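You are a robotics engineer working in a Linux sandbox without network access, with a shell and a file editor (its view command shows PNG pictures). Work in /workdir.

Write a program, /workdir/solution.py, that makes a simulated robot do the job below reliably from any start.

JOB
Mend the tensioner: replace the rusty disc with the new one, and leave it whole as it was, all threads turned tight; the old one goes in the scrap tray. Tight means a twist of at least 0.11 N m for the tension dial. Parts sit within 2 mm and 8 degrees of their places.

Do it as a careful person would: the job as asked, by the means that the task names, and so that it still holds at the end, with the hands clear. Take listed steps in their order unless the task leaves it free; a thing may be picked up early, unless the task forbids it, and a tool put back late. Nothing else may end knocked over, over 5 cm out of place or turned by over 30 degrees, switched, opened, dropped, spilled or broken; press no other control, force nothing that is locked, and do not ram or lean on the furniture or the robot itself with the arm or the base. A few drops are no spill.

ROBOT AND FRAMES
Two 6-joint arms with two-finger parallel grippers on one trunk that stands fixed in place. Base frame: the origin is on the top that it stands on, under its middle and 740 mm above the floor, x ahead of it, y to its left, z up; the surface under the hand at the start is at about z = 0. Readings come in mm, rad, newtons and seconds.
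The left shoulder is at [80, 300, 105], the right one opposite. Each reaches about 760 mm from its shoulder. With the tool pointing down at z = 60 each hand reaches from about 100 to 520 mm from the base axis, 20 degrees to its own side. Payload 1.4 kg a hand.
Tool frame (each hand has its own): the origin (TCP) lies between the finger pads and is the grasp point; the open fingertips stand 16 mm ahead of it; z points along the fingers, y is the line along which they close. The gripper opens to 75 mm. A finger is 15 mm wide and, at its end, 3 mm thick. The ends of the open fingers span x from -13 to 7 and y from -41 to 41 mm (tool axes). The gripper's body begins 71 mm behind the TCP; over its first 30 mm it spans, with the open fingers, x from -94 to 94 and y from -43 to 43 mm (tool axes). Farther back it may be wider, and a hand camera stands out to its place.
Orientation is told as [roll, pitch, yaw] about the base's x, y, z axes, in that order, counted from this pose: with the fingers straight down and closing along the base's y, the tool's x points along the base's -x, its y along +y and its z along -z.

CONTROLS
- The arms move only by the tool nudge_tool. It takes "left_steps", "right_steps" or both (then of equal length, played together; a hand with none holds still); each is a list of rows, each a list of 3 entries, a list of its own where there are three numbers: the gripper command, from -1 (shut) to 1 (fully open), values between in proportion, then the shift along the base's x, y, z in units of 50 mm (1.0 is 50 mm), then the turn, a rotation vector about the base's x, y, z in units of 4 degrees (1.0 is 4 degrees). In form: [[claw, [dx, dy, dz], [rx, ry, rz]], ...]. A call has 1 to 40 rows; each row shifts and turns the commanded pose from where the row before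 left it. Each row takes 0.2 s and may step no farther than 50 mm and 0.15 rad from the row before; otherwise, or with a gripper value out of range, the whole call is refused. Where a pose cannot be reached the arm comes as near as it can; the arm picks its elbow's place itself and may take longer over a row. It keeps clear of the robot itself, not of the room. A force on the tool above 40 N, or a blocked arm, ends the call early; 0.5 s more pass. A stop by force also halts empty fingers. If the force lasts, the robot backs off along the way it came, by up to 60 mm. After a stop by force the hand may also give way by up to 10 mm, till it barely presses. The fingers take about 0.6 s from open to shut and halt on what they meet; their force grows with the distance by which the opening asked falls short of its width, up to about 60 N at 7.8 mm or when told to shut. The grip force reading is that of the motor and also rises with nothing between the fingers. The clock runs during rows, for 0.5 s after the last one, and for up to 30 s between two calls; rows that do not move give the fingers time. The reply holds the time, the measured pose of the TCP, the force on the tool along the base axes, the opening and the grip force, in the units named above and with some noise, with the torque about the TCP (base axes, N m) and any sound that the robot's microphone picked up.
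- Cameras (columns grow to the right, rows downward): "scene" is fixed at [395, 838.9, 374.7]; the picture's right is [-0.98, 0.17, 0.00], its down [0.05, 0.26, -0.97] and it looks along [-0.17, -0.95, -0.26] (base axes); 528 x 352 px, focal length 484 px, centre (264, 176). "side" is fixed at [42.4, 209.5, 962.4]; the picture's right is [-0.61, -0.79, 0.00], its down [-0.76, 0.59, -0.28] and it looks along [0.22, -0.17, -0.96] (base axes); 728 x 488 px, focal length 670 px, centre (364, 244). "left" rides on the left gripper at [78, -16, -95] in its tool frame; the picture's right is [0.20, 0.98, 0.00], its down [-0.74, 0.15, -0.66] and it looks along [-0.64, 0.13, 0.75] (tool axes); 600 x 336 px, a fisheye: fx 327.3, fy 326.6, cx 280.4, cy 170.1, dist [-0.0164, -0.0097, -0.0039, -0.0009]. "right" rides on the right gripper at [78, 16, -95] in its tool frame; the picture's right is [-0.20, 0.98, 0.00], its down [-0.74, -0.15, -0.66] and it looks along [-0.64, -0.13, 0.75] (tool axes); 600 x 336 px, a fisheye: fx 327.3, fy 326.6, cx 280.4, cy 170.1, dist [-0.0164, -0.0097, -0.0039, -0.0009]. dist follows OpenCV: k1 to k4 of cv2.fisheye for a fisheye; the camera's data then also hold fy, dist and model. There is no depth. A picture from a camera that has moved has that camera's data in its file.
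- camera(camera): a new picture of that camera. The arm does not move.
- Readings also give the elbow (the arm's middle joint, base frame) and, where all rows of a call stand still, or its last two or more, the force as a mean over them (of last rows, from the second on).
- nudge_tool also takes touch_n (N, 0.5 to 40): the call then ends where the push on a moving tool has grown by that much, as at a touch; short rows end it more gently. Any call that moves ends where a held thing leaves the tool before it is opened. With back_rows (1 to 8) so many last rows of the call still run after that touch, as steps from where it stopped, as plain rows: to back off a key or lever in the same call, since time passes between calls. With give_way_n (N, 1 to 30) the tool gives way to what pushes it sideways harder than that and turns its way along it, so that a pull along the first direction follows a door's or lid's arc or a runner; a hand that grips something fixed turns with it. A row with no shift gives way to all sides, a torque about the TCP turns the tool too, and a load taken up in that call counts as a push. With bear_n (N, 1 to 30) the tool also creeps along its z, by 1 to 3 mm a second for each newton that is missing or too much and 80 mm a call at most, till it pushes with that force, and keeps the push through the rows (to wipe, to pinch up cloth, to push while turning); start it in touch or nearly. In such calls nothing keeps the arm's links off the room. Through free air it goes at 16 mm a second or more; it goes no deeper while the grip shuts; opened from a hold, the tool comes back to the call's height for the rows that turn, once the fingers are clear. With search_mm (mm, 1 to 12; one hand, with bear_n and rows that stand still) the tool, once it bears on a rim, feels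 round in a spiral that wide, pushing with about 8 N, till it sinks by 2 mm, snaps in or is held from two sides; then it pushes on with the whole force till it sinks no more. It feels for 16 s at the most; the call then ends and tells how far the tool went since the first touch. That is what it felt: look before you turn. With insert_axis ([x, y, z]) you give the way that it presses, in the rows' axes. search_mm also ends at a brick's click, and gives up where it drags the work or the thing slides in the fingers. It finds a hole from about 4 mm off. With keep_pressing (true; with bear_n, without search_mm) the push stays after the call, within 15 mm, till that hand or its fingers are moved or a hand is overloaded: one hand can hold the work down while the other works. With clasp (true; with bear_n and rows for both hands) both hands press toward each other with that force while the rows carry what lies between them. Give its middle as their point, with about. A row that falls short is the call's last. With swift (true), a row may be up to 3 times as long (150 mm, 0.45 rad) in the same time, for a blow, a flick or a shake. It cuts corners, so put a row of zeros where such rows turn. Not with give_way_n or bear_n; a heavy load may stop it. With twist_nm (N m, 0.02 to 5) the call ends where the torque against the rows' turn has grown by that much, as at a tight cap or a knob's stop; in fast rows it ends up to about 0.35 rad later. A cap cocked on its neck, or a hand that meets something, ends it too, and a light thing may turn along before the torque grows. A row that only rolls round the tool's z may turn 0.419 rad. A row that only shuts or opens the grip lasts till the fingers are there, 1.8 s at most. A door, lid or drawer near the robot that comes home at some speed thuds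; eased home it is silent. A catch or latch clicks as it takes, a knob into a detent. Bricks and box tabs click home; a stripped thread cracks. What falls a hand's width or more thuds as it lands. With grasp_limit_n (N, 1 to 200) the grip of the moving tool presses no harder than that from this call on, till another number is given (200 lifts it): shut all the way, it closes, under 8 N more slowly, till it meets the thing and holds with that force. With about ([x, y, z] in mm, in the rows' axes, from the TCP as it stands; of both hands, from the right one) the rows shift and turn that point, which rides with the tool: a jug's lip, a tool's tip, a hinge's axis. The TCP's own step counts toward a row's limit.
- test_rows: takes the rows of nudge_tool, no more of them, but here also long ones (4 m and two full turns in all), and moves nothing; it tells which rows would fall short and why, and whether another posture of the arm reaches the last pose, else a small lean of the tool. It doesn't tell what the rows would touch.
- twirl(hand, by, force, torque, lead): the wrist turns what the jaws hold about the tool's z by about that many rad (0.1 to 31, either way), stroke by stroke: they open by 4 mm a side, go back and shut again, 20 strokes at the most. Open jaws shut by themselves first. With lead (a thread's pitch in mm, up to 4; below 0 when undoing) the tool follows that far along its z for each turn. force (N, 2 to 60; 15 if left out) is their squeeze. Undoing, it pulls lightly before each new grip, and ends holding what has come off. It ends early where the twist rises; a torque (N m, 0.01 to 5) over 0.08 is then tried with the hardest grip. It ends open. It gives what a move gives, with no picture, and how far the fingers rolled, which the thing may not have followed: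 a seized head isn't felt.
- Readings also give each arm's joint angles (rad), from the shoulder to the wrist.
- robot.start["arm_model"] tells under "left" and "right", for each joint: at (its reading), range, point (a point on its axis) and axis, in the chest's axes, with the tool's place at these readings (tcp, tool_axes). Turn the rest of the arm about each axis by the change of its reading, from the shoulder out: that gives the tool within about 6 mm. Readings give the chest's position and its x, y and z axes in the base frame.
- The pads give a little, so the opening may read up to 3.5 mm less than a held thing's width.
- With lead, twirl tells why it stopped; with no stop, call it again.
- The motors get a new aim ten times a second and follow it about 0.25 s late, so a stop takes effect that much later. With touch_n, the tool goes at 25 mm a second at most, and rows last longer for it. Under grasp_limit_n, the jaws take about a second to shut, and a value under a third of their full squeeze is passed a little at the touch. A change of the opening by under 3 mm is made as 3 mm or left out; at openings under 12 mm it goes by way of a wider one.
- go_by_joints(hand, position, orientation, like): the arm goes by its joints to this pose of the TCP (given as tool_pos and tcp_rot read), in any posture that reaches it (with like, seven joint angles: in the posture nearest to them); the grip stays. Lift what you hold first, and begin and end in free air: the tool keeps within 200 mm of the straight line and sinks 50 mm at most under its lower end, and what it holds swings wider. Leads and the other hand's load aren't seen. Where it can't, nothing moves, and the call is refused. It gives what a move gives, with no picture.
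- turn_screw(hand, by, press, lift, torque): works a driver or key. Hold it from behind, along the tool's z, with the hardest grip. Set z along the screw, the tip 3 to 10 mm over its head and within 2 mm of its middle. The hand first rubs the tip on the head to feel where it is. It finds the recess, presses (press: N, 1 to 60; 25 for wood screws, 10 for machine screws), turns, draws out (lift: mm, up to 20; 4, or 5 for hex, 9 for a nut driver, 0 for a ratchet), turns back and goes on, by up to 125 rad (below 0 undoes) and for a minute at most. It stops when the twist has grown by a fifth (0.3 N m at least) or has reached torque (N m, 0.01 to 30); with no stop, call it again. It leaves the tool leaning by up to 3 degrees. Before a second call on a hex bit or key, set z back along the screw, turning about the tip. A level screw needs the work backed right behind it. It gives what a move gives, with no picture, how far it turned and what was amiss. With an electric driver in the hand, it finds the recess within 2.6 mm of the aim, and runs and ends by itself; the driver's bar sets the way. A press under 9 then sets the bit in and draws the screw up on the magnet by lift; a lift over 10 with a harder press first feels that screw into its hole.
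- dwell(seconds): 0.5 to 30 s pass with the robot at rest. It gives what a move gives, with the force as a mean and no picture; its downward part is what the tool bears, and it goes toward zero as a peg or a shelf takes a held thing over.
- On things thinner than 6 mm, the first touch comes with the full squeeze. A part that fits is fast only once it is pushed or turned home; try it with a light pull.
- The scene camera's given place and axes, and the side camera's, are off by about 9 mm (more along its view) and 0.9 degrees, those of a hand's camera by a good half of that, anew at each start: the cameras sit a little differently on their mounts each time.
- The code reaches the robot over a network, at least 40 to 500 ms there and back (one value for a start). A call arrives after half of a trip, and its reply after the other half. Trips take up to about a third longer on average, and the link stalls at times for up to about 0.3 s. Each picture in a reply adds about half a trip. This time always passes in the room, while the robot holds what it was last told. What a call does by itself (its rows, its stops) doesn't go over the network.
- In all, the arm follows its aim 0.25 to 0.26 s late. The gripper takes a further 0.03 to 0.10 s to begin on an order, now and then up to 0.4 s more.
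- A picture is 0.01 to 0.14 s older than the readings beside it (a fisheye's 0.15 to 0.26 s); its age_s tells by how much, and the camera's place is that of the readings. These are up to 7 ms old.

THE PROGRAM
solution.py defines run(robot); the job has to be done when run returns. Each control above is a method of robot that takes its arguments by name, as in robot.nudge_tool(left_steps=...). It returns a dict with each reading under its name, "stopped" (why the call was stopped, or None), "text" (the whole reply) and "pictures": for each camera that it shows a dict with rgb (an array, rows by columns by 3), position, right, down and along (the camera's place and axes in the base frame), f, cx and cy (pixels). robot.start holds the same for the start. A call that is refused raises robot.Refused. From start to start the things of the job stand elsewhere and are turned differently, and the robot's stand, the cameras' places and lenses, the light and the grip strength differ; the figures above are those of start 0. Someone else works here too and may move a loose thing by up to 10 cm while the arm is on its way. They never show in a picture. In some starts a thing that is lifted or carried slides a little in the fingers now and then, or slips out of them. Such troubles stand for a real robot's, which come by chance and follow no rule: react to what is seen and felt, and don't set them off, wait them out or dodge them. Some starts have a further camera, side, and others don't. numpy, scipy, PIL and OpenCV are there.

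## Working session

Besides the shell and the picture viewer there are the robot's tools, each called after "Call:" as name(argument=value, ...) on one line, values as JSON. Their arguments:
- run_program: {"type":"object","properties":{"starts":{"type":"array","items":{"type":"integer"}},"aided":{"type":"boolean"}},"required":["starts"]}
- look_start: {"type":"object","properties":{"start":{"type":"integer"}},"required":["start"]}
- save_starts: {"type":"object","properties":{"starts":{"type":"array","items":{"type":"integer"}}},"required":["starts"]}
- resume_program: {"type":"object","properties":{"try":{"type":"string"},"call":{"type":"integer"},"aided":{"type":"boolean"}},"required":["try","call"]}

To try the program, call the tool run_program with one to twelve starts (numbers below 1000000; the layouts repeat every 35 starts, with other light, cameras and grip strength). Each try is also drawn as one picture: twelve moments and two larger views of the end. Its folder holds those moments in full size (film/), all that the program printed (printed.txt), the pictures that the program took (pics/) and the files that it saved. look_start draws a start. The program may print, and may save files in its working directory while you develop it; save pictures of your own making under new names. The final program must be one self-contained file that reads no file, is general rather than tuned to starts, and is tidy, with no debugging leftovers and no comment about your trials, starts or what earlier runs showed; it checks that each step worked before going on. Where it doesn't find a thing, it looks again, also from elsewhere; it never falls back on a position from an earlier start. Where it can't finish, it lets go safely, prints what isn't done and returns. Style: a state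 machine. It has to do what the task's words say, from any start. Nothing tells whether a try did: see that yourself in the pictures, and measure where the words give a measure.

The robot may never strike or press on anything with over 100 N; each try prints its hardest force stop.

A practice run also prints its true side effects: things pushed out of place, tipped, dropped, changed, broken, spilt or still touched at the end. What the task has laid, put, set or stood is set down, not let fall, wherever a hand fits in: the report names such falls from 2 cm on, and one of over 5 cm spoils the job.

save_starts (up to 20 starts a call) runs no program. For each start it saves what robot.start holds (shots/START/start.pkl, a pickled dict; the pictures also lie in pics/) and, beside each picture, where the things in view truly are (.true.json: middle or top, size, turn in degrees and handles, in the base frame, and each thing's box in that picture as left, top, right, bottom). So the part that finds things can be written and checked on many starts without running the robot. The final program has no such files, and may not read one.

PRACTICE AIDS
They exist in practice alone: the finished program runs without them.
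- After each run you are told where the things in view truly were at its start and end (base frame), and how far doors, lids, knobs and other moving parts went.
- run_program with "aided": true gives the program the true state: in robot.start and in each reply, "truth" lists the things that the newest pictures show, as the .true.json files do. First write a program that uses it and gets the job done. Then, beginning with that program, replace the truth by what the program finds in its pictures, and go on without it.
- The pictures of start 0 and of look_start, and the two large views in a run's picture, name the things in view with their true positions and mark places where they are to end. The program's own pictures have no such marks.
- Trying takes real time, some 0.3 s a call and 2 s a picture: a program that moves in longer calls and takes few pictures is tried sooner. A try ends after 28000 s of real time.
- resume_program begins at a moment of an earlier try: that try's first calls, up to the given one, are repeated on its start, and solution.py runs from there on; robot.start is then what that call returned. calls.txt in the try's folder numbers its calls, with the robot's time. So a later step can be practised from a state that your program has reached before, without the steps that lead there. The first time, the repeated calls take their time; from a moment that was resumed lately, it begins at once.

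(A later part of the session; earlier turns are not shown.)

```bash
cd /workdir && cat src/c_parts.py src/d_arm.py
```

```text
# ---------------------------------------------------------------- the parts

ORIGIN = np.zeros(3)
POST_TOP = 108.0
POST_WIDTH = 6.0
THREAD = 4.0         # how far the dial travels on its thread
REST_TOP = 8.0
TRAY_FLOOR = 4.0

# seat: height of the underside on the post; width: where the fingers take it; clear: how far above the
# underside the fingertips stay; face: radius and height of a ring on it that shows its colour.
Part = namedtuple("Part", "name seat height radius width clear edges face colour")
STEEL = {"warm": (-0.2, 0.25), "green": (-0.1, 0.1)}


def hole(radius, z):
    return arc("any", [0, 0, z], radius, 12, outside=True)


def white_collar_edges(eye):
    return drum_outline("any", ORIGIN, 10.9, 0.2, 7.6, eye, 16) + [hole(3.3, 8.0)]


def spring_edges(eye):
    return drum_outline("yellow", ORIGIN, 6.0, 0.55, 14.95, eye, 10)


def black_collar_edges(eye):
    return drum_outline("dark", ORIGIN, 11.8, 0.1, 7.25, eye, 16)


def felt_edges(eye):
    return drum_outline("red", ORIGIN, 9.0, 0.3, 3.7, eye, 16)


def upper_disc_edges(eye):
    return drum_outline("any", ORIGIN, 16.1, 0.8, 1.8, eye, 22)


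def lower_disc_edges(eye):
    return drum_outline("any", ORIGIN, 16.0, 7.25, 8.5, eye, 22) + [hole(3.2, 10.0)]


def stack_of(colour):
    """What a post carries, from the bottom up."""
    return [
        Part("felt washer", 42, 4, 9, 18, 1.0, felt_edges, (6.5, 4), {"red": (0.6, 5)}),
        Part("lower disc", 46, 10, 16, 32, 3.0, lower_disc_edges, (11, 10), STEEL),
        Part("upper disc", 56, 10, 16, 16, 5.3, upper_disc_edges, (13, 3), STEEL),
        Part("release collar", 66, 8, 12, 24, 1.5, black_collar_edges, (8, 8), {**STEEL, "light": (0, 0.55)}),
        Part("tension spring", 74, 16, 6.5, 13, 3.0, spring_edges, (4, 10), {"yellow": (0.35, 3)}),
        Part("spring collar", 90, 8, 11, 22, 1.5, white_collar_edges, (7.5, 8), {**STEEL, "light": (0.55, 3)}),
        Part("tension dial", 98, 16, 16, 32, 3.0, lambda eye: dial_edges(colour, ORIGIN, 16.1, eye), (13.5, 16),
             DIAL_COLOURS[colour])]


def rusty(disc):
    return disc._replace(name="rusty disc", colour={"warm": (0.35, 3), "red": (0.2, 1)})


def fit_part(picture, part, guess, sigma, moves=None, hidden=None):
    """The part's pose near guess, in the axes of picture.pose.

    sigma is for its place and its two tilts; the fit begins at the best of the moves, if there are any.
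    """
    camera = inv(picture.pose)
    hidden = picture.hidden if hidden is None else hidden
    if moves is not None:
        shift = best_shift(picture, part.edges(inv(camera @ guess)[:3, 3]), camera @ guess,
                           moves @ camera[:3, :3].T, cap=0.15, width=1.6)
        guess = shifted(guess, shift @ camera[:3, :3])
    pixels_per_mm = picture.focal[0] / norm((camera @ guess)[:3, 3])
    fit = fit_edges(picture, part.edges, lambda x: camera @ shifted(guess, x), sigma, (3, 2, 2),
                    lambda pose: hidden, contrast=0.025, tolerance=max(0.8, 0.5 * pixels_per_mm))
    return fit._replace(pose=shifted(guess, fit.x))


def face_of(part, count):
    return arc("", [0, 0, part.face[1]], part.face[0], count).points


def is_missing(picture, part, place):
    """Whether the picture shows that the part is not at this place."""
    face = place + face_of(part, 32)
    face = face[picture.shows(face)]
    return len(face) > 5 and picture.has_colour(part.colour, face).mean() < 0.4


def find_part(picture, part, near, reach, others=()):
    """Where the part stands within reach of near and on its level, away from the places of others; or None."""
    found = []
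    for tile in grid((reach + 29, 60), (reach + 29, 60), (0, 1)):
        moves = grid((min(reach, 32), 1.5), (min(reach, 32), 1.5), (0, 1))
        spots = near + tile + moves
        likely = picture.has_colour(part.colour, spots[:, None] + face_of(part, 8)).mean(1) > 0.6
        for other in others:
            likely &= apart(spots, other) > 15
        if likely.any():
            fit = fit_part(picture, part, upright(near + tile), [3, 3, 0.3, 0.01, 0.01], moves[likely])
            if fit.share > 0.62 and fit.hits > 0.45 * sum(len(edge.points) for edge in part.edges(UP)):
                found.append(fit)
    return max(found, key=lambda fit: fit.share).pose[:3, 3] if found else None


def patches(picture, mask, z, sides):
    """Outlines, on the level z, of the patches of a mask whose two sides lie within these bounds."""
    outlines = [cv2.convexHull(picture.on_level(blob, z)[:, :2].astype(np.float32))
                for blob in picture.blobs(mask, 150)]
    return [outline for outline in outlines if all(sides[0] < side < sides[1] for side in cv2.minAreaRect(outline)[1])]


def middle_of(outline, z):
    return at_height(cv2.minAreaRect(outline)[0], z)


def depth_in(outline, point):
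    return cv2.pointPolygonTest(outline, (float(point[0]), float(point[1])), True)


def find_tray(picture):
    """The outline of what is seen of the red tray, or None."""
    return max(patches(picture, picture.tint("red") > 0.75, 14, (35, 170)), key=cv2.contourArea, default=None)


def find_rest(picture):
    """The outline of what is seen of the wooden rest, or None."""
    warm, red = picture.tint("warm"), picture.tint("red")
    wood = (warm > 0.3) & (warm < 0.85) & (red > 0.3 * warm) & (red < 0.65 * warm)
    return max(patches(picture, wood, REST_TOP, (40, 100)), key=cv2.contourArea, default=None)


def is_bare(picture, spot, radius):
    """Whether the picture shows nothing but the plain table around a spot."""
    points = spot + grid((radius, 1.5), (radius, 1.5), (0, 1))
    points = points[apart(points, spot) < radius]
    seen = picture.shows(points)
    pixels = picture.pixels_of(points[seen])
    smooth = cv2.GaussianBlur(picture.features["light"], (0, 0), 1.2)
    marked = np.hypot(*np.gradient(smooth)) > 0.03
    marked |= (abs(picture.tint("warm")) > 0.25) | (smooth < 0.4)
    return seen.mean() > 0.5 and (picture.sample(marked.astype(np.uint8), pixels) > 0).sum() < 6


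# ---------------------------------------------------------------- the arm

FULL_OPEN = 75.0
LEANS = np.arange(0, 0.9, 0.06)
LEVER = np.array([1, 1, 1, 200, 200, 200])   # weighs turns against shifts


class Arm:
    """One arm with its hand camera. Its poses are the true ones, as far as the pictures have shown them."""

    def __init__(self, robot, side):
        self.robot, self.side = robot, side
        model = robot.start["arm_model"][side]
        chest = frame(nearest_rotation(np.transpose(robot.start["chest axes"])), robot.start["chest position"])
        self.used = np.flatnonzero(norm(model["axis"], axis=1))
        axes = np.array(model["axis"])[self.used] @ chest[:3, :3].T
        self.axes = axes / norm(axes, axis=1)[:, None]
        self.pivots = carry(chest, model["point"])[self.used]
        self.zero = np.array(model["at"])[self.used]
        self.limits = np.array(model["range"])[self.used].T
        self.tool = chest @ frame(nearest_rotation(np.transpose(model["tool_axes"])), model["tcp"])
        self.foot = at_height(self.pivots[0], 0)
        self.forget()
        self.opening = FULL_OPEN
        self.note(robot.start)
        picture = Picture(robot.start["pictures"][side])
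        self.mount = inv(self.read) @ picture.pose   # the camera's pose in the tool's axes
        self.given_mount, self.mount_shifts = self.mount, []
        self.measure_mount(picture)

    # ---- kinematics

    def chain(self, joints):
        """The tool's pose for these joint angles, and its derivatives."""
        moved, axes, pivots = np.eye(4), [], []
        for axis, pivot, angle in zip(self.axes, self.pivots, joints - self.zero):
            axes.append(moved[:3, :3] @ axis)
            pivots.append(carry(moved, pivot))
            rot = turn(axis * angle)
            moved = moved @ frame(rot, pivot - rot @ pivot)
        pose = moved @ self.tool
        return pose, np.hstack([np.cross(axes, pose[:3, 3] - np.array(pivots)), axes]).T

    def modelled(self, joints):
        pose, slope = self.chain(joints + self.errors[:6])
        return shifted(pose, self.errors[6:]), slope

    def trim_at(self, pose):
        return self.trim * np.exp(-(apart(pose[:3, 3], self.trim_place) / 70) ** 2)

    def joints_for(self, pose, joints, margin=0.0):
        """Joint readings for a true pose, and whether they reach it."""
        goal = shifted(pose, -self.trim_at(pose))
        for _ in range(25):
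            now, slope = self.modelled(joints)
            miss, slope = gap(goal, now) * LEVER, slope * LEVER[:, None]
            if norm(miss) < 0.05:
                return joints, True
            step = np.linalg.solve(slope.T @ slope + 25 * np.eye(6), slope.T @ miss)
            before, joints = joints, np.clip(joints + step / max(1, 2 * abs(step).max()),
                                             self.limits[0] + margin, self.limits[1] - margin)
            if abs(joints - before).max() < 1e-4:
                break
        return joints, False

    def reaches(self, pose):
        return self.joints_for(pose, self.zero, margin=0.02)[1]

    def within_reach(self, pose):
        """The pose, leant outwards no more than the arm needs to reach it."""
        axis = heading(self.azimuth(pose[:3, 3]) - np.pi / 2)
        leant = (shifted(pose, np.r_[ORIGIN, lean * axis]) for lean in LEANS)
        return next(filter(self.reaches, leant), pose)

    def azimuth(self, point):
        return bearing(point - self.foot)

    def measure_mount(self, picture):
        fit = fit_mount(picture, self.width, self.given_mount)
        if fit.hits > 42:
            self.mount_shifts.append(fit.x)
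            self.mount = shifted(self.given_mount, np.median(self.mount_shifts, 0))

    def forget(self):
        self.errors = np.zeros(9)       # of the six joint readings and of the foot's place
        self.sightings = []             # joint readings, and where the camera truly was
        self.trim = np.zeros(6)         # what those errors left unexplained at the last sighting
        self.trim_place = self.foot

    def calibrate(self, camera):
        """Add a sighting of the camera at this true pose, and find the errors that explain all sightings."""
        self.sightings.append((self.joints, camera))
        prior = np.diag(0.5 / np.array([0.04] * 6 + [25.0] * 3))
        for _ in range(3):
            slopes, misses = [prior], [-prior @ self.errors]
            for joints, seen in self.sightings:
                now, slope = self.modelled(joints)
                slopes.append(np.hstack([slope, np.eye(6)[:, :3]]) * LEVER[:, None])
                misses.append(gap(seen @ inv(self.mount), now) * LEVER)
            self.errors = self.errors + np.linalg.lstsq(np.vstack(slopes), np.concatenate(misses), rcond=None)[0]
        self.correct(camera)

    def correct(self, camera):
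        """Take it that the camera is now at this pose."""
        pose = camera @ inv(self.mount)
        self.trim, self.trim_place = gap(pose, self.modelled(self.joints)[0]), pose[:3, 3]

    # ---- readings

    def note(self, reply):
        self.reply = reply
        self.read = frame(Rotation.from_euler("xyz", reply[f"{self.side}_tcp_rot"]).as_matrix() @ DOWN,
                          reply[f"{self.side}_tool_pos"])
        joints = np.array(reply[f"{self.side}_joint angles"])[self.used]
        now, slope = self.chain(joints)
        self.joints = joints + np.linalg.lstsq(slope, gap(self.read, now), rcond=None)[0]
        self.width = reply[f"{self.side}_grip_width"]

    @property
    def pose(self):
        pose = self.modelled(self.joints)[0]
        return shifted(pose, self.trim_at(pose))

    def picture(self):
        picture = Picture(self.robot.camera(camera=self.side)["pictures"][self.side])
        picture.pose = self.pose @ self.mount
        picture.hidden = picture.cover([carry(inv(self.mount), body) for body in finger_bodies(self.width)], 2)
        return picture

    # ---- moves

    def path(self, start, goal, pace):
        """Poses from start to goal that swing round the arm's foot, one for each row."""
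        azimuths = [self.azimuth(pose[:3, 3]) for pose in (start, goal)]
        first, last = (inv(upright(self.foot, angle)) @ pose for angle, pose in zip(azimuths, (start, goal)))
        swing, change = wrapped(azimuths[1] - azimuths[0]), gap(last, first)
        length = np.hypot(norm(change[:3]), swing * max(first[0, 3], last[0, 3]))
        count = int(max(length, 230 * norm(change[3:] + swing * UP)) / pace) + 1
        return [upright(self.foot, azimuths[0] + swing * i / count) @ shifted(first, change * i / count)
                for i in range(1, count + 1)]

    def rows(self, goals, pace, start=None):
        poses = [self.pose if start is None else start]
        for goal in goals:
            poses += self.path(poses[-1], goal, pace)
        joints, aims, rows = self.joints, [], []
        for pose in poses:
            joints = self.joints_for(pose, joints)[0]
            aims.append(self.chain(joints)[0])
        for before, after in zip(aims, aims[1:]):
            step = gap(after, before)
            count = int(max(norm(step[:3]) / 48, norm(step[3:]) / 0.145)) + 1
            rows += [self.row(step / count)] * count
        return rows

    def row(self, step=np.zeros(6)):
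        return [2 * self.opening / FULL_OPEN - 1, (step[:3] / 50).tolist(), (np.degrees(step[3:]) / 4).tolist()]

    def nudge(self, rows, **options):
        """Play rows; tells whether they were stopped."""
        for first in range(0, len(rows), 40):
            self.note(self.robot.nudge_tool(**{f"{self.side}_steps": rows[first:first + 40]}, **options))
            if self.reply["stopped"]:
                return True
        return False

    def move(self, *goals, pace=30.0, start=None, **options):
        """Go through the goals. The rows count from start, if given, and else from where the tool is."""
        return self.nudge(self.rows(goals, pace, start) + [self.row()], **options)

    def accepts(self, *goals):
        """Whether the robot can go through the goals without meeting its own body."""
        rows = self.rows(goals, 45.0)[:40]
        return "fall short" not in self.robot.test_rows(**{f"{self.side}_steps": rows})["text"]

    def open(self, width):
        self.opening = min(width, FULL_OPEN)
        self.nudge([self.row()])

    def shut(self, force):
        self.opening = 0.0
        self.nudge([self.row()], grasp_limit_n=force)
```

```bash
cd /workdir && sed -n 1,400p src/e_job.py
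```

```text
# ---------------------------------------------------------------- the job

HIGH = 146.0         # a TCP this high carries a part clear over the dials
OVER_POST = 140.0
LOW = 70.0
HOVER = 45.0
ROLL = 1.4           # the hand turns the dial from this far on one side to as far on the other
PITCH = 1.0
GRIP = 28.0
TOUCH = 3.0
SNUG_NM = 0.1
TIGHT_NM = 0.28

# point: the middle of the part's underside in the tool's axes; lean: of the hand while the part is upright.
Held = namedtuple("Held", "part point lean")


class State(Enum):
    SURVEY = auto()
    CALIBRATE = auto()
    CHOOSE = auto()
    UNSCREW = auto()
    TAKE_OFF = auto()
    SHAKE_OFF = auto()
    PARK = auto()
    SCRAP = auto()
    SEARCH = auto()
    PICK = auto()
    PUT_ON = auto()
    SCREW_ON = auto()
    TIGHTEN = auto()
    RECOVER = auto()
    LET_GO = auto()
    RETREAT = auto()
    DONE = auto()


class Stuck(Exception):
    """The job cannot go on."""


class Slipped(Exception):
    """The part has left the fingers."""


def hand_points(width):
    """Points on the outside of the fingers, the gripper's body and the wrist, in the tool's axes."""
    fingers = finger_bodies(width)
    return np.vstack(fingers + [(body[:3] + body[3:]) / 2 for body in fingers]
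                     + [grid((94, 23.5), (43, 21.5), (0, 1)) - 71 * UP,
                        [[-130, 0, -200], [-45, 50, -200], [-45, -50, -200]]])


def grip_pose(part, place, yaw, lean):
    """The tool's pose for taking a part whose underside is at place."""
    return tool_down(place + (part.clear + FINGER_FRONT * abs(np.sin(lean))) * UP, yaw, lean, (0.5, 0, FINGER_TIP))


def at_least(pose, z):
    return shifted(pose, max(0.0, z - pose[2, 3]) * UP)


class Job:
    """A state machine: each state is the method of that name, which returns the next state."""

    def __init__(self, robot):
        self.robot = robot
        self.arms = [Arm(robot, side) for side in ("left", "right")]
        self.arm = None
        self.tensioner = None
        self.colour = None          # of the dial on the post that is mended
        self.post = None
        self.lean = 0.0             # with which the hand works at the post
        self.stack = []             # the parts on that post, from the bottom up
        self.mended = []            # and those that are to be there in the end
        self.old = None             # the rusty disc
        self.places = {}            # of the loose parts, by name
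        self.levels = []            # points where the table was felt
        self.rest = None            # outlines, as last seen
        self.tray = None
        self.wanted = None
        self.held = None
        self.scrapped = False
        self.tight = False

    def run(self):
        state, visits = State.SURVEY, Counter()
        while state is not State.DONE:
            visits[state] += 1
            try:
                if visits[state] > (60 if state in (State.CHOOSE, State.TAKE_OFF, State.SHAKE_OFF) else 24):
                    raise Stuck("too many attempts")
                state = getattr(self, state.name.lower())()
            except Slipped:
                state = State.RETREAT if state is State.LET_GO else State.RECOVER
            except (Stuck, self.robot.Refused) as trouble:
                print(f"Stopped in {state.name}: {trouble}")
                state = {State.LET_GO: State.RETREAT, State.RETREAT: State.DONE}.get(state, State.LET_GO)
        self.report()

    def report(self):
        undone = [text for text, done in (
            ("the rusty disc is not in the scrap tray", self.scrapped),
            ("the stack is not built up with the new disc", self.mended and self.stack == self.mended),
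            ("the dial has not been turned tight", self.tight)) if not done]
        print("Not done: " + "; ".join(undone) + "." if undone else "The tensioner is mended.")

    # ---- seeing

    def tops(self):
        tops = dict.fromkeys(POSTS, DIAL_TOP)
        if self.colour:
            tops[self.colour] = self.stack[-1].seat + self.stack[-1].height
        return tops

    def held_pose(self):
        return self.arm.pose @ inv(tool_down(ORIGIN, 0, self.held.lean, self.held.point))

    def look(self, at_tensioner=False):
        """A picture. One of the tensioner corrects the hand's pose; a held part is measured in the fingers."""
        picture = self.arm.picture()
        fingers = picture.hidden
        if self.held:
            body = drum(ORIGIN, self.held.part.radius, 0, self.held.part.height)
            picture.hidden = fingers | picture.cover([carry(inv(picture.pose) @ self.held_pose(), body)], 5)
        if at_tensioner:
            for rough in (False, True):
                fit = fit_tensioner(picture, inv(picture.pose) @ self.tensioner, self.tops(), rough)
                if fit.hits > 60 and fit.share > 0.65:
                    picture.pose = self.tensioner @ inv(fit.pose)
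                    self.arm.correct(picture.pose)
                    break
        if self.held:
            fit = fit_part(picture, self.held.part, self.held_pose(), [2, 2, 0.15, 0.03, 0.03], hidden=fingers)
            if fit.share > 0.5:
                x, y, _ = carry(inv(self.arm.pose), fit.pose[:3, 3])
                self.held = self.held._replace(point=np.array([x, y if fit.hits > 15 else 0.0, self.held.point[2]]))
        return picture

    def dial_rise(self):
        """How far the dial stands above its seat, or None where it is not seen on the post."""
        dial = self.mended[-1]
        fit = fit_part(self.look(at_tensioner=True), dial, upright(at_height(self.post, dial.seat + THREAD / 2)),
                       [0.3, 0.3, 3, 0.02, 0.02], grid((0, 1), (0, 1), (5, 0.5)))
        return fit.pose[2, 3] - dial.seat if fit.share > 0.6 else None

    def note_furniture(self, picture):
        """Remember the fullest views of the rest and of the tray."""
        for name, outline in (("rest", find_rest(picture)), ("tray", find_tray(picture))):
            known = getattr(self, name)
            if outline is not None and (known is None or cv2.contourArea(outline) > cv2.contourArea(known)):
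                setattr(self, name, outline)

    def on_table(self, point, above=0.0):
        """The point, at the height at which the table was felt nearby."""
        weights = [1 / (apart(level, point) + 5) ** 3 for level in self.levels]
        felt = np.average([level[2] for level in self.levels], weights=weights) if weights else 0.0
        return at_height(point, felt + above)

    def others(self, part):
        return [place for name, place in self.places.items() if name != part.name]

    # ---- moving

    def room(self, pose, width, part=None):
        """How far the hand, at this pose, stays from each thing but the part and from the board behind."""
        things = [(carry(self.tensioner, post), 16, DIAL_TOP) for post in POSTS.values()]
        things += [(carry(self.tensioner, [x, 0, 0]), 48, 25) for x in (-62, -20, 20, 62)]
        things += [(place, 16, place[2] + 16) for name, place in self.places.items() if not part or name != part.name]
        points = carry(pose, hand_points(width))
        gaps = [np.maximum(apart(points, middle) - radius, points[:, 2] - top).min() for middle, radius, top in things]
        behind = carry(inv(self.tensioner), points)
        board = max(105.0, carry(inv(self.tensioner), pose[:3, 3])[1] + 55)
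        return np.array(gaps + [(board + 0.4 * behind[:, 2] - behind[:, 1]).min()])

    def travel(self, goal):
        """Go up, across and down to the goal, no higher than the things on the way need."""
        arm = self.arm
        for height in (LOW, HIGH):
            route = [arm.within_reach(at_least(pose, height)) for pose in (arm.pose, goal)]
            if all(self.room(pose, arm.opening).min() > 15 for pose in arm.path(*route, 20)):
                break
        stopped = arm.move(*route, goal)
        self.check_grip()
        if stopped:
            raise Stuck(arm.reply["stopped"])

    def rise(self, by, **options):
        stopped = self.arm.move(shifted(self.arm.pose, by * UP), **{"pace": 10, **options})
        self.check_grip()
        return stopped

    def withdraw(self, arm, inward):
        """Draw a hand up and back, to look this far inwards from straight ahead."""
        azimuth = -np.sign(arm.foot[1]) * inward
        arm.opening = FULL_OPEN
        arm.move(arm.within_reach(at_least(arm.pose, 165)),
                 arm.within_reach(tool_down(arm.foot + 175 * heading(azimuth) + 170 * UP, azimuth, 0.1)))

    def stance(self, pose_for, place, width, part=None, leans=LEANS):
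        """The yaw and lean with which the hand best works at a place; pose_for(yaw, lean) is its pose there."""
        arm, choices = self.arm, []
        for swing in np.arange(-4, 5) * 0.35:
            yaw = arm.azimuth(place) + swing
            for lean in leans:
                pose = pose_for(yaw, lean)
                if arm.reaches(pose) and arm.reaches(shifted(pose, HOVER * UP)):
                    crowding = (np.maximum(16 - self.room(pose, width, part), 0) ** 2).sum()
                    choices.append((crowding + 10 * swing ** 2 + 200 * lean, yaw, lean, pose))
                    break
        for _, yaw, lean, pose in sorted(choices, key=lambda choice: choice[0]):
            if arm.accepts(arm.within_reach(at_least(pose, HIGH)), shifted(pose, HOVER * UP), pose):
                return yaw, lean
        return None

    def view_of(self, point, swing, z=150.0, lean=0.0):
        """A pose at height z whose camera sees the point above the fingertips, or None."""
        arm = self.arm
        for lean in LEANS[LEANS >= lean]:
            pose = tool_down(z * UP, arm.azimuth(point) + swing, lean)
            eye, ray = carry(pose, arm.mount[:3, 3]), pose[:3, :3] @ [-0.42, 0, 0.91]
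            pose = shifted(pose, at_height(point - eye - ray * (point[2] - eye[2]) / ray[2], 0))
            if arm.reaches(pose):
                clear = self.room(pose, FULL_OPEN).min() > 12 and carry(inv(self.tensioner), pose[:3, 3])[1] < 80
                return pose if clear and arm.accepts(arm.within_reach(at_least(pose, HIGH)), pose) else None
        return None

    def views(self, first):
        """Pictures that cover the table, each with the point that it is aimed at: first that one, then the nearest."""
        arm = self.arm
        unseen = at_height(first, 0) + grid((600, 30), (600, 30), (0, 1))
        radius = apart(unseen, arm.foot)
        unseen = unseen[(radius > 70) & (radius < 520) & (unseen[:, 0] > arm.foot[0] - 30)
                        & (carry(inv(self.tensioner), unseen)[:, 1] < 150)]
        while len(unseen):
            point = unseen[np.argmin(apart(unseen, first))]
            poses = (self.view_of(point + aside * heading(arm.azimuth(point)), swing * np.sign(arm.foot[1]))
                     for aside, swing in ((0, 0), (0, 0.7), (0, -0.7), (60, 1.2), (60, -1.2), (100, 1.4), (100, -1.4)))
            pose = next((pose for pose in poses if pose is not None), None)
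            if pose is not None:
                self.travel(pose)
                picture = self.look()
                yield picture, point
                bodies = [carry(inv(picture.pose) @ self.tensioner, body) for body in tensioner_bodies(self.tops())]
                picture.hidden = picture.hidden | picture.cover(bodies, 2)
                whole = picture.shows(unseen[:, None] + grid((25, 25), (25, 25), (0, 1))).all(1)
                unseen = unseen[~whole | (apart(unseen, point) > 150)]
            unseen = unseen[apart(unseen, point) > 45]

    # ---- holding

    def check_grip(self):
        if self.held and self.arm.width < self.held.part.width - 5:
            raise Slipped

    def holding(self, place, yaw, lean=None):
        """The tool's pose that brings the held part's underside to a place."""
        return tool_down(place, yaw, self.held.lean if lean is None else lean, self.held.point)

    def take_hold(self, part, place, lean):
        """Shut the fingers on the part that stands at place; tells whether they have it."""
        self.arm.shut(GRIP)
        if part.width - 4 < self.arm.width < part.width + 2:
            self.held = Held(part, carry(inv(self.arm.pose), place) * [1, 0, 1], lean)
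        return self.held is not None

    def open_and_rise(self, z):
        """Open the fingers a little and draw the hand up to this height."""
        self.held = None
        self.arm.open(max(self.arm.width, 14) + 14)
        self.rise(max(0.0, z - self.arm.pose[2, 3]))

    def set_down(self, place, yaw, lean=None):
        """Lower the held part till it stands, let go and draw back; where it stood is returned."""
        arm = self.arm
        arm.move(self.holding(place + 12 * UP, yaw, lean), pace=12)
        for _ in range(3):
            self.check_grip()
            arm.move(self.holding(place - 12 * UP, yaw, lean), pace=2, touch_n=TOUCH)
            self.check_grip()
            stands = carry(arm.pose, self.held.point)
            if stands[2] < place[2] + 5:
                break
        self.open_and_rise(arm.pose[2, 3] + HOVER - 10)
        return stands

    # ---- states: finding the work

    def survey(self):
        """Look for the tensioner with both hands, and give the job to the nearer one."""
        for inward in (0.7, 0.1, 1.1, -0.5):
            found = []
            for arm in self.arms:
                arm.forget()
                self.withdraw(arm, inward)
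                picture = arm.picture()
                arm.measure_mount(picture)
                found += [(fit.hits, picture.pose @ fit.pose) for fit in find_tensioner(picture)]
            hits, pose = max(found, key=lambda item: item[0], default=(0, None))
            if hits > 110:
                self.tensioner = upright(at_height(carry(pose, 50 * UP), 0), bearing(pose[:3, 0]))
                self.arm, idle = sorted(self.arms, key=lambda arm: apart(arm.foot, pose[:3, 3]))
                self.withdraw(idle, -0.4)
                return State.CALIBRATE
        raise Stuck("the tensioner is not in sight")

    def calibrate(self):
        """View the tensioner from several sides, to learn the arm's errors and which disc is rusty."""
        arm, middle = self.arm, carry(self.tensioner, 20 * UP)
        rust = {(colour, index): [] for colour in POSTS for index in FLANGES}
        for view in (None, (0, 165, 0.3), (-0.9, 150, 0.4), (0.9, 150, 0.4), (0.5, 155, 0), (-0.5, 155, 0)):
            if view:
                pose = self.view_of(middle, *view)
                if pose is None:
                    continue
                self.travel(pose)
            picture = arm.picture()
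            arm.measure_mount(picture)
            fits = find_tensioner(picture) + [
                fit_tensioner(picture, inv(picture.pose) @ self.tensioner, self.tops(), rough=True)]
            fit = max(fits, key=lambda fit: fit.hits)
            if fit.hits > 100 and fit.share > 0.65:
                picture.pose = self.tensioner @ inv(fit.pose)
                arm.calibrate(picture.pose)
                self.note_furniture(picture)
                for colour, index in rust:
                    rust[colour, index] += rust_on(picture, carry(self.tensioner, POSTS[colour] + FLANGES[index] * UP))
        if len(arm.sightings) < 3 or not arm.mount_shifts:
            return State.SURVEY
        rust = {disc: np.median(values or [0]) for disc, values in rust.items()}
        self.colour, index = max(rust, key=rust.get)
        self.post = carry(self.tensioner, POSTS[self.colour])
        self.stack = stack_of(self.colour)
        self.mended = list(self.stack)
        self.old = self.stack[index] = rusty(self.stack[index])
        self.mended[index] = self.mended[index]._replace(name="new disc")
        above = at_height(self.post, POST_TOP + 28)
        self.lean = next((lean for lean in LEANS if arm.reaches(tool_down(above, arm.azimuth(above), lean))), None)
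        if self.lean is None:
            raise Stuck("the tensioner is out of reach")
        return State.CHOOSE

    def choose(self):
        """The next step, from where the parts are."""
        if self.old in self.stack:
            return State.UNSCREW if len(self.stack) == len(self.mended) else State.TAKE_OFF
        if self.scrapped and self.stack == self.mended:
            return State.SCREW_ON
        self.wanted = self.mended[len(self.stack)] if self.scrapped else self.old
        return State.PICK if self.wanted.name in self.places else State.SEARCH

    # ---- states: taking apart

    def reach_down(self, part, rise=0.0):
        """Bring the open fingers round a part on the post."""
        arm = self.arm
        goal = grip_pose(part, at_height(self.post, part.seat + rise), arm.azimuth(self.post), self.lean)
        arm.opening = part.width + 16
        self.travel(arm.within_reach(at_least(goal, OVER_POST)))
        self.look(at_tensioner=True)
        arm.move(at_least(goal, OVER_POST - 4), shifted(goal, 5 * UP), pace=10)
        for _ in range(5):
            self.look(at_tensioner=True)
            miss = gap(goal, arm.pose)
            if norm(miss[:2]) < 1.2 and abs(miss[2]) < 0.8:
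                break
            arm.move(goal, pace=3, touch_n=2 * TOUCH)

    def at_dial(self, roll, rise):
        dial = self.mended[-1]
        return grip_pose(dial, at_height(self.post, dial.seat + rise + 1), self.arm.azimuth(self.post) + roll,
                         self.lean)

    def unscrew(self):
        """Turn the dial back stroke by stroke till a light pull brings it off."""
        arm, dial = self.arm, self.stack[-1]
        self.reach_down(dial, 1)
        for stroke in range(20):
            before, after = (min(THREAD, turns * PITCH * ROLL / np.pi) for turns in (stroke, stroke + 1))
            arm.move(self.at_dial(-ROLL, before))
            if not self.take_hold(dial, at_height(self.post, dial.seat + before), self.lean):
                self.open_and_rise(OVER_POST)
                return State.UNSCREW
            arm.move(self.at_dial(ROLL, after), start=self.at_dial(-ROLL, before))
            z = arm.pose[2, 3]
            if not self.rise(11, pace=2.5, touch_n=TOUCH) and arm.pose[2, 3] > z + 6:
                self.stack.pop()
                self.travel(self.holding(at_height(self.post, POST_TOP + 10), arm.azimuth(self.post)))
                self.look(at_tensioner=True)
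                return State.PARK
            self.held = None
            arm.open(dial.width + 16)
        raise Stuck("the dial does not come off")

    def take_off(self):
        """Lift the top part off the post, and see on the way that the next one stays behind."""
        arm, part, below = self.arm, self.stack[-1], self.stack[-2]
        self.reach_down(part)
        if not self.take_hold(part, at_height(self.post, part.seat), self.lean):
            if arm.width < POST_WIDTH + 2:
```

```bash
cd /workdir && sed -n 400,900p src/e_job.py; cat dev/dev.py
```

```text
            if arm.width < POST_WIDTH + 2:
                self.stack.pop()
            self.open_and_rise(OVER_POST)
            return State.CHOOSE
        self.stack.pop()
        self.look(at_tensioner=True)
        self.slide_to(min(part.seat + 28, POST_TOP - 4))
        if is_missing(self.look(at_tensioner=True), below, at_height(self.post, below.seat)):
            return State.SHAKE_OFF
        self.slide_to(POST_TOP + 8)
        return State.SCRAP if part == self.old else State.PARK

    def slide_to(self, z):
        """Bring the underside of the held part along the post to this height."""
        self.arm.move(self.holding(at_height(self.post, z), self.arm.azimuth(self.post)), pace=7)
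        self.check_grip()

    def shake_off(self):
        """The next part clings to the held one: let both spin back onto their seats, which parts them."""
        arm, part = self.arm, self.held.part
        self.slide_to(part.seat + 12)
        self.stack.append(part)
        self.held = None
        roll = np.r_[ORIGIN, 0.14 * UP]
        rows = [arm.row(-roll)] * 3 + [arm.row(roll)] * 2
        arm.opening = part.width + 16
        arm.nudge(rows + [arm.row(roll)] * 3 + [arm.row(-roll)] * 2)
        return State.TAKE_OFF

    def parking_spots(self):
        """Places for a part, away from all that is known to be there: the roomy and the near ones first."""
        arm = self.arm
        spots = self.post + grid((420, 12), (420, 12), (0, 1))
        local, radius = carry(inv(self.tensioner), spots), apart(spots, arm.foot)
        margins = [radius - 175, (360 - radius) / 3, (20 - local[:, 1]) / 4, (spots[:, 0] - arm.foot[0] - 60) / 4,
                   apart(spots, ORIGIN) - 190]
        margins += [apart(local, post) - 122 for post in POSTS.values()]
        margins += [apart(spots, place) - 58 for place in self.places.values()]
        margins += [[-45 - depth_in(outline, spot) for spot in spots]
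                    for outline in (self.rest, self.tray) if outline is not None]
        lack = np.maximum(-np.min(margins, 0), 0)
        spots = spots[np.argsort(apart(spots, self.post) + 25 * lack + 1e4 * (lack > 14))[:(lack <= 14).sum()]]
        while len(spots):
            yield self.on_table(spots[0])
            spots = spots[apart(spots, spots[0]) > 35]

    def park(self):
        """Stand the held part on a bare spot of the table."""
        part = self.held.part
        for spot in self.parking_spots():
            stance = self.stance(lambda yaw, lean: self.holding(spot, yaw), spot, part.width + 14,
                                 leans=[self.held.lean])
            if stance is None:
                continue
            self.travel(self.holding(spot + 70 * UP, stance[0]))
            if is_bare(self.look(), spot, 30):
                stands = self.set_down(spot, stance[0])
                self.levels.append(stands)
                seen = find_part(self.look(), part, stands, 10)
                self.places[part.name], self.wanted = stands, part
                return State.CHOOSE if seen is not None else State.SEARCH
        raise Stuck(f"there is no room for the {part.name}")

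    def scrap(self):
        """Lay the rusty disc in the middle of the tray."""
        for picture, _ in self.views(self.post if self.tray is None else middle_of(self.tray, 0)):
            tray = find_tray(picture)
            if tray is not None:
                break
        else:
            raise Stuck("the scrap tray is not in sight")
        known, self.tray = self.tray, tray
        spot = self.on_table(middle_of(tray, 0), TRAY_FLOOR)
        if known is None or apart(spot, middle_of(known, 0)) > 15:
            return State.SCRAP
        stance = self.stance(lambda yaw, lean: self.holding(spot, yaw, lean), spot, self.old.width + 14)
        if stance is None:
            raise Stuck("the scrap tray is out of reach")
        self.travel(self.holding(spot + 60 * UP, *stance))
        tray = find_tray(self.look())
        if tray is None or depth_in(tray, spot) < 20:
            return State.SCRAP
        stands = self.set_down(spot, *stance)
        self.scrapped = not is_missing(self.look(), self.old, stands)
        self.places[self.old.name], self.wanted = stands, self.old
        return State.CHOOSE if self.scrapped else State.SEARCH

    # ---- states: putting together

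    def search(self):
        """Look over the table for the wanted part, beginning where it was last; a new part lies on the rest."""
        part = self.wanted
        first = self.places.get(part.name, self.post if self.rest is None else middle_of(self.rest, 0))
        self.arm.opening = FULL_OPEN
        for picture, point in self.views(first):
            self.note_furniture(picture)
            rest, place = find_rest(picture), None
            if rest is not None:
                place = find_part(picture, part, self.on_table(middle_of(rest, 0), REST_TOP), 22, self.others(part))
            if place is None:
                place = find_part(picture, part, self.on_table(point), 150, self.others(part))
            if place is not None:
                self.places[part.name] = place
                self.scrapped |= part == self.old and self.tray is not None and depth_in(self.tray, place) > 15
                return State.CHOOSE
            if part.name not in self.places and rest is not None and apart(middle_of(self.rest, 0), first) > 15:
                return State.SEARCH
        raise Stuck(f"the {part.name} is not in sight")

    def feel_level(self, beyond):
        """Go towards a pose till the fingertips touch; the height at which they did is returned."""
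        self.arm.move(beyond, pace=2, touch_n=TOUCH)
        self.rise(-4, pace=2)
        return carry(self.arm.pose, np.vstack(finger_bodies(self.arm.width)))[:, 2].min()

    def pick(self):
        """Take the wanted part up from where it stands."""
        arm, part = self.arm, self.wanted
        place = self.places[part.name]
        width = 2 * part.radius + 20
        for leans in (LEANS[LEANS >= self.lean], [0.0], [-0.3], [-0.5]):
            stance = self.stance(lambda yaw, lean: grip_pose(part, place, yaw, lean), place, width, part, leans)
            if stance is not None:
                break
        if stance is None:
            raise Stuck(f"the {part.name} is out of reach")
        arm.opening = width
        self.travel(shifted(grip_pose(part, place, *stance), HOVER * UP))
        for step in range(6):
            seen = find_part(self.look(), part, place, 8 if step else 25, self.others(part))
            if seen is None:
                self.rise(max(0.0, LOW - arm.pose[2, 3]))
                return State.SEARCH
            place = self.places[part.name] = at_height(seen, place[2])
            goal = grip_pose(part, place, *stance)
            miss = gap(goal, arm.pose)
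            if norm(miss[:2]) < 1.3 and abs(miss[2]) < 0.8 or step == 5:
                break
            if not step:
                arm.move(shifted(goal, 25 * UP), shifted(goal, 6 * UP), pace=10)
                place = at_height(place, self.feel_level(shifted(goal, -(part.clear + 10) * UP)))
            arm.move(grip_pose(part, place, *stance), pace=3)
        if not self.take_hold(part, place, stance[1]):
            self.open_and_rise(LOW)
            return State.SEARCH
        del self.places[part.name]
        self.look()
        self.rise(20)
        if part == self.old:
            return State.SCRAP
        return State.PUT_ON if self.held.lean >= self.lean else State.PARK

    def line_up(self):
        """Bring the hole of the held part just over the post's tip, coming from above."""
        for above in (6, 4.5, 3.5, 3, 2.5, 2.5, 2.5):
            self.look(at_tensioner=True)
            miss = carry(self.arm.pose, self.held.point) - at_height(self.post, POST_TOP)
            if norm(miss[:2]) < 0.55 and 0 < miss[2] < 7:
                return
            self.arm.move(self.holding(at_height(self.post, POST_TOP + above), self.arm.azimuth(self.post)), pace=6)
            self.check_grip()

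    def take_as_on_tip(self, z):
        """The part, thought to be at z, stands on the post's tip: it has slid along the camera's line of sight."""
        sight = self.held.point - self.arm.mount[:3, 3]
        self.held = self.held._replace(point=self.held.point + sight * np.clip(z - POST_TOP, -2, 8) / sight[2])

    def put_on(self):
        """Thread the held part onto the post and lower it to its seat."""
        arm, part = self.arm, self.held.part
        yaw, is_dial = arm.azimuth(self.post), part == self.mended[-1]
        seat = part.seat + is_dial * THREAD
        self.travel(arm.within_reach(self.holding(at_height(self.post, POST_TOP + 14), yaw)))
        self.line_up()
        for attempt in range(8):
            arm.move(self.holding(at_height(self.post, seat - 7), yaw), pace=2, touch_n=TOUCH + attempt // 2 * 2)
            self.check_grip()
            self.look(at_tensioner=True)
            z = carry(arm.pose, self.held.point)[2]
            if z < min(seat + 2.5 + attempt, POST_TOP - 3):
                break
            if z > POST_TOP - 3:
                self.take_as_on_tip(z)
                self.rise(5)
                self.line_up()
        else:
            self.slide_to(POST_TOP + 10)
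            return State.PARK
        if is_dial:
            arm.move(self.at_dial(-ROLL, THREAD - 2), start=self.at_dial(0, THREAD))
        self.stack.append(part)
        self.open_and_rise(OVER_POST)
        return State.CHOOSE

    def screw_on(self):
        """Run the dial down its thread with a light grip till it is snug."""
        arm, dial = self.arm, self.mended[-1]
        self.reach_down(dial, THREAD / 2)
        rise = self.dial_rise()
        if rise is None:
            raise Stuck("the dial is not on its post")
        for _ in range(14):
            arm.move(self.at_dial(ROLL, rise))
            arm.shut(GRIP / 2)
            snug = arm.move(self.at_dial(-ROLL, rise - 1.2), start=self.at_dial(ROLL, rise), twist_nm=SNUG_NM)
            arm.open(dial.width + 16)
            rise = max(0.0, rise - PITCH * ROLL / np.pi)
            if snug:
                break
        arm.move(self.at_dial(0, rise))
        rise = self.dial_rise()
        return State.TIGHTEN if rise is not None and rise < 0.8 else State.SCREW_ON

    def tighten(self):
        """Turn the dial slowly till the twist stops the hand, and once more to see that it holds."""
        arm, dial = self.arm, self.mended[-1]
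        arm.move(self.at_dial(0.8, 0))
        arm.shut(1.3 * GRIP)
        stops = 0
        for _ in range(3):
            roll = wrapped(bearing(-arm.pose[:3, 0]) - arm.azimuth(self.post))
            arm.move(self.at_dial(roll - 0.8, -0.1), start=self.at_dial(roll, 0), pace=5, twist_nm=TIGHT_NM)
            stops = stops + 1 if "torque" in (arm.reply["stopped"] or "") else 0
            if stops == 2:
                break
        arm.open(dial.width + 16)
        arm.move(self.at_dial(0, 0))
        rise = self.dial_rise()
        self.tight = stops == 2 and rise is not None and rise < 0.8
        return State.RETREAT if self.tight else State.SCREW_ON

    # ---- states: troubles and the end

    def recover(self):
        """Find out where a part that left the fingers has gone: feel for it on the post, or else search."""
        part, lost_at = self.held.part, self.arm.pose[:3, 3]
        self.open_and_rise(OVER_POST)
        if apart(lost_at, self.post) < 30 and part.seat == self.tops()[self.colour]:
            self.reach_down(part)
            there = self.take_hold(part, at_height(self.post, part.seat), self.lean)
            self.open_and_rise(OVER_POST)
            if there:
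                self.stack.append(part)
                return State.CHOOSE
        self.places[part.name], self.wanted = self.on_table(lost_at), part
        return State.SEARCH

    def let_go(self):
        """Stand a held part on the table before giving up."""
        if self.held:
            self.park()
        return State.RETREAT

    def retreat(self):
        if self.arm:
            if not self.held:
                self.arm.open(max(self.arm.width, 48))
            self.rise(max(0.0, OVER_POST - self.arm.pose[2, 3]))
            self.withdraw(self.arm, 0.0)
        return State.DONE


def run(robot):
    Job(robot).run()


# ================= development hooks
import pickle, builtins, time as _time, os, traceback
np.set_printoptions(precision=2, suppress=True, linewidth=200)
_log=None; _calls=[0]; _job=[None]
def log(*a):
    global _log
    _log=_log or open('log.txt','w',buffering=1); builtins.print(*a,file=_log)
class Spy:
    def __init__(s,r): s.r=r; s.start=r.start; s.Refused=r.Refused; s.truth=None
    def __getattr__(s,k):
        f=getattr(s.r,k)
        def g(**kw):
            _calls[0]+=1; out=f(**kw)
            if k=='camera': s.last_cam=out
            if k=='test_rows' and 'fall short' in out['text']: log('    test_rows:',out['text'][:300].replace('\n',' | '))
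            return out
        return g
def _wrap(cls,name,after):
    f=getattr(cls,name)
    def g(self,*a,**k):
        out=f(self,*a,**k); after(self,out,*a,**k); return out
    setattr(cls,name,g)
def _nudged(s,out,rows,**k):
    P=s.pose; r=s.reply
    extra=[f'{q}:{str(v)[:150]}' for q,v in r.items() if 'reach' in q or 'sound' in q or 'heard' in q or 'microphone' in q]
    log(f"  #{_calls[0]} t{r['time']} {s.side[0]} n{len(rows)}",P[:3,3].round(1),'tilt',np.degrees(P[:2,2]).round(1),'F',r[s.side+'_wrist_force'],'Tz',r[s.side+'_wrist_torque'][2],'w',s.width,*[f'{a}={b}' for a,b in k.items()],(r['stopped'] or '')[11:75],*extra)
_wrap(Arm,'nudge',_nudged)
def _pictured(s,p):
    j=_job[0]; c=s.robot.last_cam
    pickle.dump(dict(pictures=c['pictures'],truth=c.get('truth'),cam=p.pose,mount=s.mount,width=s.width,joints=s.joints,pose=s.pose,W=j.tensioner,state=j._state,
        held=j.held and (j.held.part.name,j.held.point,j.held.lean),places=dict(j.places)),open(f'{_calls[0]:03d}.pkl','wb'))
_wrap(Arm,'picture',_pictured)
_ft=fit_tensioner
def fit_tensioner(p,g,tops,rough=False):
    f=_ft(p,g,tops,rough); _job[0]._ft=f
    if _job[0]._state not in('SURVEY','CALIBRATE') and (rough or f.hits<90): log('    tens',rough,f.hits,round(f.share,2))
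    return f
_fp=fit_part; _fps=[]
def fit_part(p,part,guess,sigma,moves=None,hidden=None):
    f=_fp(p,part,guess,sigma,moves,hidden); _job[0]._fp=f; _fps.append(f); return f
def _looked(s,p,at_tensioner=False):
    t=f'    #{_calls[0]} look'
    if at_tensioner: t+=f' tens {s._ft.hits} tcp-post {(s.arm.pose[:3,3]-s.post).round(2)} trim {s.arm.trim[:3].round(1)}{np.degrees(s.arm.trim[3:]).round(1)}'
    if s.held:
        t+=f' held {s._fp.hits}/{s._fp.share:.2f} pt {s.held.point}'
        if at_tensioner: t+=f' rel {carry(s.arm.pose,s.held.point)-s.post}'
    log(t)
_wrap(Job,'look',_looked)
_fnd=find_part
def find_part(p,part,near,reach,others=()):
    o=_fnd(p,part,near,reach,others); f=getattr(_job[0],'_fp',None); log('    find',part.name,near,reach,'->',o,f and (f.hits,round(f.share,2))); return o
_bare=is_bare
def is_bare(p,s,r):
    o=_bare(p,s,r); log('    bare',s,o); return o
_wrap(Arm,'measure_mount',lambda s,o,p:log('    mount',s.side,len(s.mount_shifts),s.mount_shifts and s.mount_shifts[-1]*[1,1,1,57,57,57]))
_wrap(Arm,'calibrate',lambda s,o,c:log('    calib',np.degrees(s.errors[:6]),s.errors[6:],'trim',s.trim[:3],np.degrees(s.trim[3:])))
_wrap(Job,'stance',lambda s,o,f,place,*a,**k:log('    stance',place,o and np.degrees([wrapped(o[0]-s.arm.azimuth(place)),o[1]]).round()))
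_wrap(Job,'set_down',lambda s,o,*a,**k:log('    stands',o))
_wrap(Job,'dial_rise',lambda s,o:log('    rise dial',o and round(o,2),s._fp.hits,round(s._fp.share,2)))
_wrap(Job,'take_as_on_tip',lambda s,o,z:log('    ON TIP',round(z,2),s.held.point))
_wrap(Job,'feel_level',lambda s,o,z:log('    level',round(o,2),'expected',round(s.places[s.wanted.name][2],2)))
_im=is_missing
def is_missing(p,part,place):
    o=_im(p,part,place); f=place+face_of(part,32); f=f[p.shows(f)]; log('    missing',part.name,o,len(f),len(f) and round(p.has_colour(part.colour,f).mean(),2)); return o
_wrap(Job,'calibrate',lambda s,o:log('    tensioner',s.tensioner[:3,3],np.degrees(bearing(s.tensioner[:3,0])),s.colour,s.old and s.old.seat,'lean',s.lean,'rest',s.rest is not None and cv2.minAreaRect(s.rest),'tray',s.tray is not None and cv2.minAreaRect(s.tray)))
def _freeze(j):
    nm=lambda p:p and p.name
    d={k:v for k,v in vars(j).items() if k not in('robot','arms','arm','_ft','_fp')}
    d.update(stack=[nm(p) for p in j.stack],mended=[nm(p) for p in j.mended],old=j.old and j.old.seat,wanted=nm(j.wanted),held=j.held and (nm(j.held.part),*j.held[1:]))
    d['arms']=[{k:v for k,v in vars(a).items() if k!='robot'} for a in j.arms]; d['arm']=j.arm and j.arms.index(j.arm); return d
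def _thaw(d,robot):
    j=Job.__new__(Job); vars(j).update(globals().get('DEFAULTS',{})); vars(j).update(d); j.robot=robot; j.arms=[]
    for v in d['arms']:
        a=Arm.__new__(Arm); vars(a).update(v); a.robot=robot; j.arms.append(a)
    j.arm=None if d['arm'] is None else j.arms[d['arm']]
    if j.colour:
        S=stack_of(j.colour); base=[p for p in S if p.seat==d['old']][0]; j.old=rusty(base)
        P={p.name:p for p in S+[j.old,base._replace(name='new disc')]}
        j.stack=[P[n] for n in d['stack']]; j.mended=[P[n] for n in d['mended']]; j.wanted=P.get(d['wanted']); j.held=d['held'] and Held(P[d['held'][0]],*d['held'][1:])
    return j
def _state_hook(name):
    f=getattr(Job,name)
    def g(s):
        s._state=name.upper()
        if name!='choose':
            log(f'== {name.upper()} at call {_calls[0]}',s.held.part.name if s.held else s.wanted.name if s.wanted and name in('pick','search') else '')
            pickle.dump(_freeze(s),open(f'state{_calls[0]:03d}.pk','wb'))
            if name in globals().get('STOP_AT',()): return State.DONE
        return f(s)
    setattr(Job,name,g)
for _s in State:
    if _s is not State.DONE: _state_hook(_s.name.lower())
def run(robot):
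    robot=Spy(robot); t=_time.process_time()
    if globals().get('RESUME'):
        d=pickle.loads(RESUME[1]); _calls[0]=RESUME[0]; j=_job[0]=_thaw(d,robot); first=State[d['_state']]
        j.survey=lambda:(vars(j).pop('survey'),first)[1]
    else:
        _job[0]=j=Job(robot)
    try: j.run()
    except Exception: log(traceback.format_exc()); raise
    log('cpu',_time.process_time()-t)
    for c in robot.start['pictures']:
        if c in('scene','side') or j.arm and c==j.arm.side:
            o=robot.camera(camera=c); log('END',c,[(t.get('name'),t.get('middle')) for t in o.get('truth') or []])
```

```bash
cd /workdir && ls; ls runs | tail -15; ls shots | head -50; cat tools/mp.py; cat tools/sum.sh; cat tools/last.sh
```

```text
__pycache__
build.sh
dev
exp
pics
runs
shots
solution.py
src
src_old
src_v2
start0
tmp
tools
024_start12
025_start34
026_start34
027_start12
027_start34
028_start17
028_start34
028_start4
028_start6
029_start0
029_start1
029_start11
029_start14
029_start15
029_start17
0
1
10
11
12
13
14
15
16
17
18
19
2
20
21
22
23
24
25
26
27
28
29
3
30
31
32
33
34
4
5
6
7
8
9
import sys, cv2, numpy as np, pickle
out=sys.argv[1]; cols=int(sys.argv[2]); sc=float(sys.argv[3]); fs=sys.argv[4:]
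ims=[]
for f in fs:
    d=pickle.load(open(f,'rb')); im=list(d['pictures'].values())[0]['rgb'][...,::-1]
    cv2.imwrite(f[:-4]+'.png',im)
    im=cv2.resize(im,None,fx=sc,fy=sc,interpolation=cv2.INTER_CUBIC if sc>1 else cv2.INTER_AREA)
    im=(255*(im/255.)**0.7).astype(np.uint8)
    cv2.putText(im,f.split('/')[-1][:-4],(5,15),0,0.5,(0,255,255),1); ims.append(im)
h=max(i.shape[0] for i in ims); w=max(i.shape[1] for i in ims)
ims=[cv2.copyMakeBorder(i,0,h-i.shape[0],0,w-i.shape[1],0) for i in ims]
while len(ims)%cols: ims.append(np.zeros_like(ims[0]))
cv2.imwrite(out,np.vstack([np.hstack(ims[r*cols:(r+1)*cols]) for r in range(len(ims)//cols)]))
#!/bin/bash
# sum.sh RUN... : states and notable events
for r in "$@"; do echo "#### $r"; grep -E "^==|missing.*True|ON TIP|rise |left the|level |tensioner \[|heard|out of reach|Error" /workdir/runs/$r/log.txt | sed -E 's/^== ([A-Z_]+) at call ([0-9]+) ?(.*)/\1@\2(\3)/; s/tension //; s/^ +//; s/ t[0-9.]+ [lr] n.* w / w/; s/\(\)//; s/tensioner \[.*lean/lean/; s/ rest .*//; s/expected /\//; s/rise [a-z ]+ ([-0-9N])/rise \1/' | cut -c1-130 | tr '\n' ' ' | sed -E 's/ +/ /g'; echo; done
ls -d /workdir/runs/*|tail -1
```

```bash
cd /workdir && ls shots/11 shots/11/pics; python3 - <<'E'
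import cv2,numpy as np,glob
ims=[]
for s in (11,6,21,0,34,17,3,8):
    ims.append(cv2.imread(f'shots/{s}/pics/000_scene.png'))
cv2.imwrite('tmp/a.png',np.vstack([np.hstack(ims[i:i+2]) for i in range(0,8,2)]))
E
cat runs/029_start11/log.txt | head -60
```

```text
shots/11:
pics
start.pkl

shots/11/pics:
000_left.json
000_left.png
000_right.json
000_right.png
000_scene.json
000_scene.png
000_side.json
000_side.png
    mount left 1 [  4.78  -5.96 -12.1    0.03   0.1   -0.12]
    mount right 1 [-3.44 -6.81  7.49  0.15  0.22  0.07]
== SURVEY at call 0 
  #1 t3.2 l n11 [192.8 187.  171. ] tilt [ 4.3 -3.8] F [1.1, -0.7, 1.0] Tz 0.02 w 75.0 
    mount left 2 [  4.65  -5.88 -12.15   0.06   0.17  -0.11]
  #3 t6.8 r n13 [ 195.8 -185.5  169.1] tilt [4.6 4.1] F [0.2, -0.1, -0.2] Tz 0.01 w 75.0 
    mount right 2 [-3.27 -7.17  7.12 -0.14  0.2   0.11]
  #5 t9.2 l n7 [232.1 281.8 169. ] tilt [ 5.6 -0.4] F [-0.5, 0.3, 0.6] Tz -0.05 w 75.0 
    mount left 3 [  4.73  -5.8  -12.16   0.08   0.13  -0.09]
  #7 t11.5 r n7 [ 232.5 -284.7  170.9] tilt [5.4 0.1] F [0.1, -0.5, 0.7] Tz -0.01 w 75.0 
    mount right 3 [-3.59 -6.85  7.05 -0.02  0.31  0.2 ]
  #9 t14.6 l n10 [142.5 142.7 169.8] tilt [ 2.6 -5.3] F [0.5, -0.2, -0.6] Tz -0.01 w 75.0 
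    mount left 4 [  4.6   -5.85 -12.22   0.07   0.2   -0.11]
  #11 t17.6 r n10 [ 136.4 -146.1  172.1] tilt [2.  5.1] F [-0.7, -0.5, -0.5] Tz 0.01 w 75.0 
    mount right 4 [-3.68 -6.72  6.88  0.03  0.4   0.21]
  #13 t21.6 l n15 [213.5 387.4 168.4] tilt [4.8 2.8] F [-0.3, -0.9, -0.5] Tz 0.01 w 75.0 
    mount left 5 [  4.6   -5.78 -12.28   0.11   0.2   -0.11]
  #15 t25.5 r n15 [ 215.7 -380.6  165. ] tilt [ 4.7 -3.4] F [-0.4, 0.1, 0.3] Tz -0.03 w 75.0 
    mount right 5 [-3.7  -6.81  6.88 -0.    0.41  0.18]
== LET_GO at call 16 
== RETREAT at call 16 
cpu 1.8019389460000002
END scene []
END side []
```

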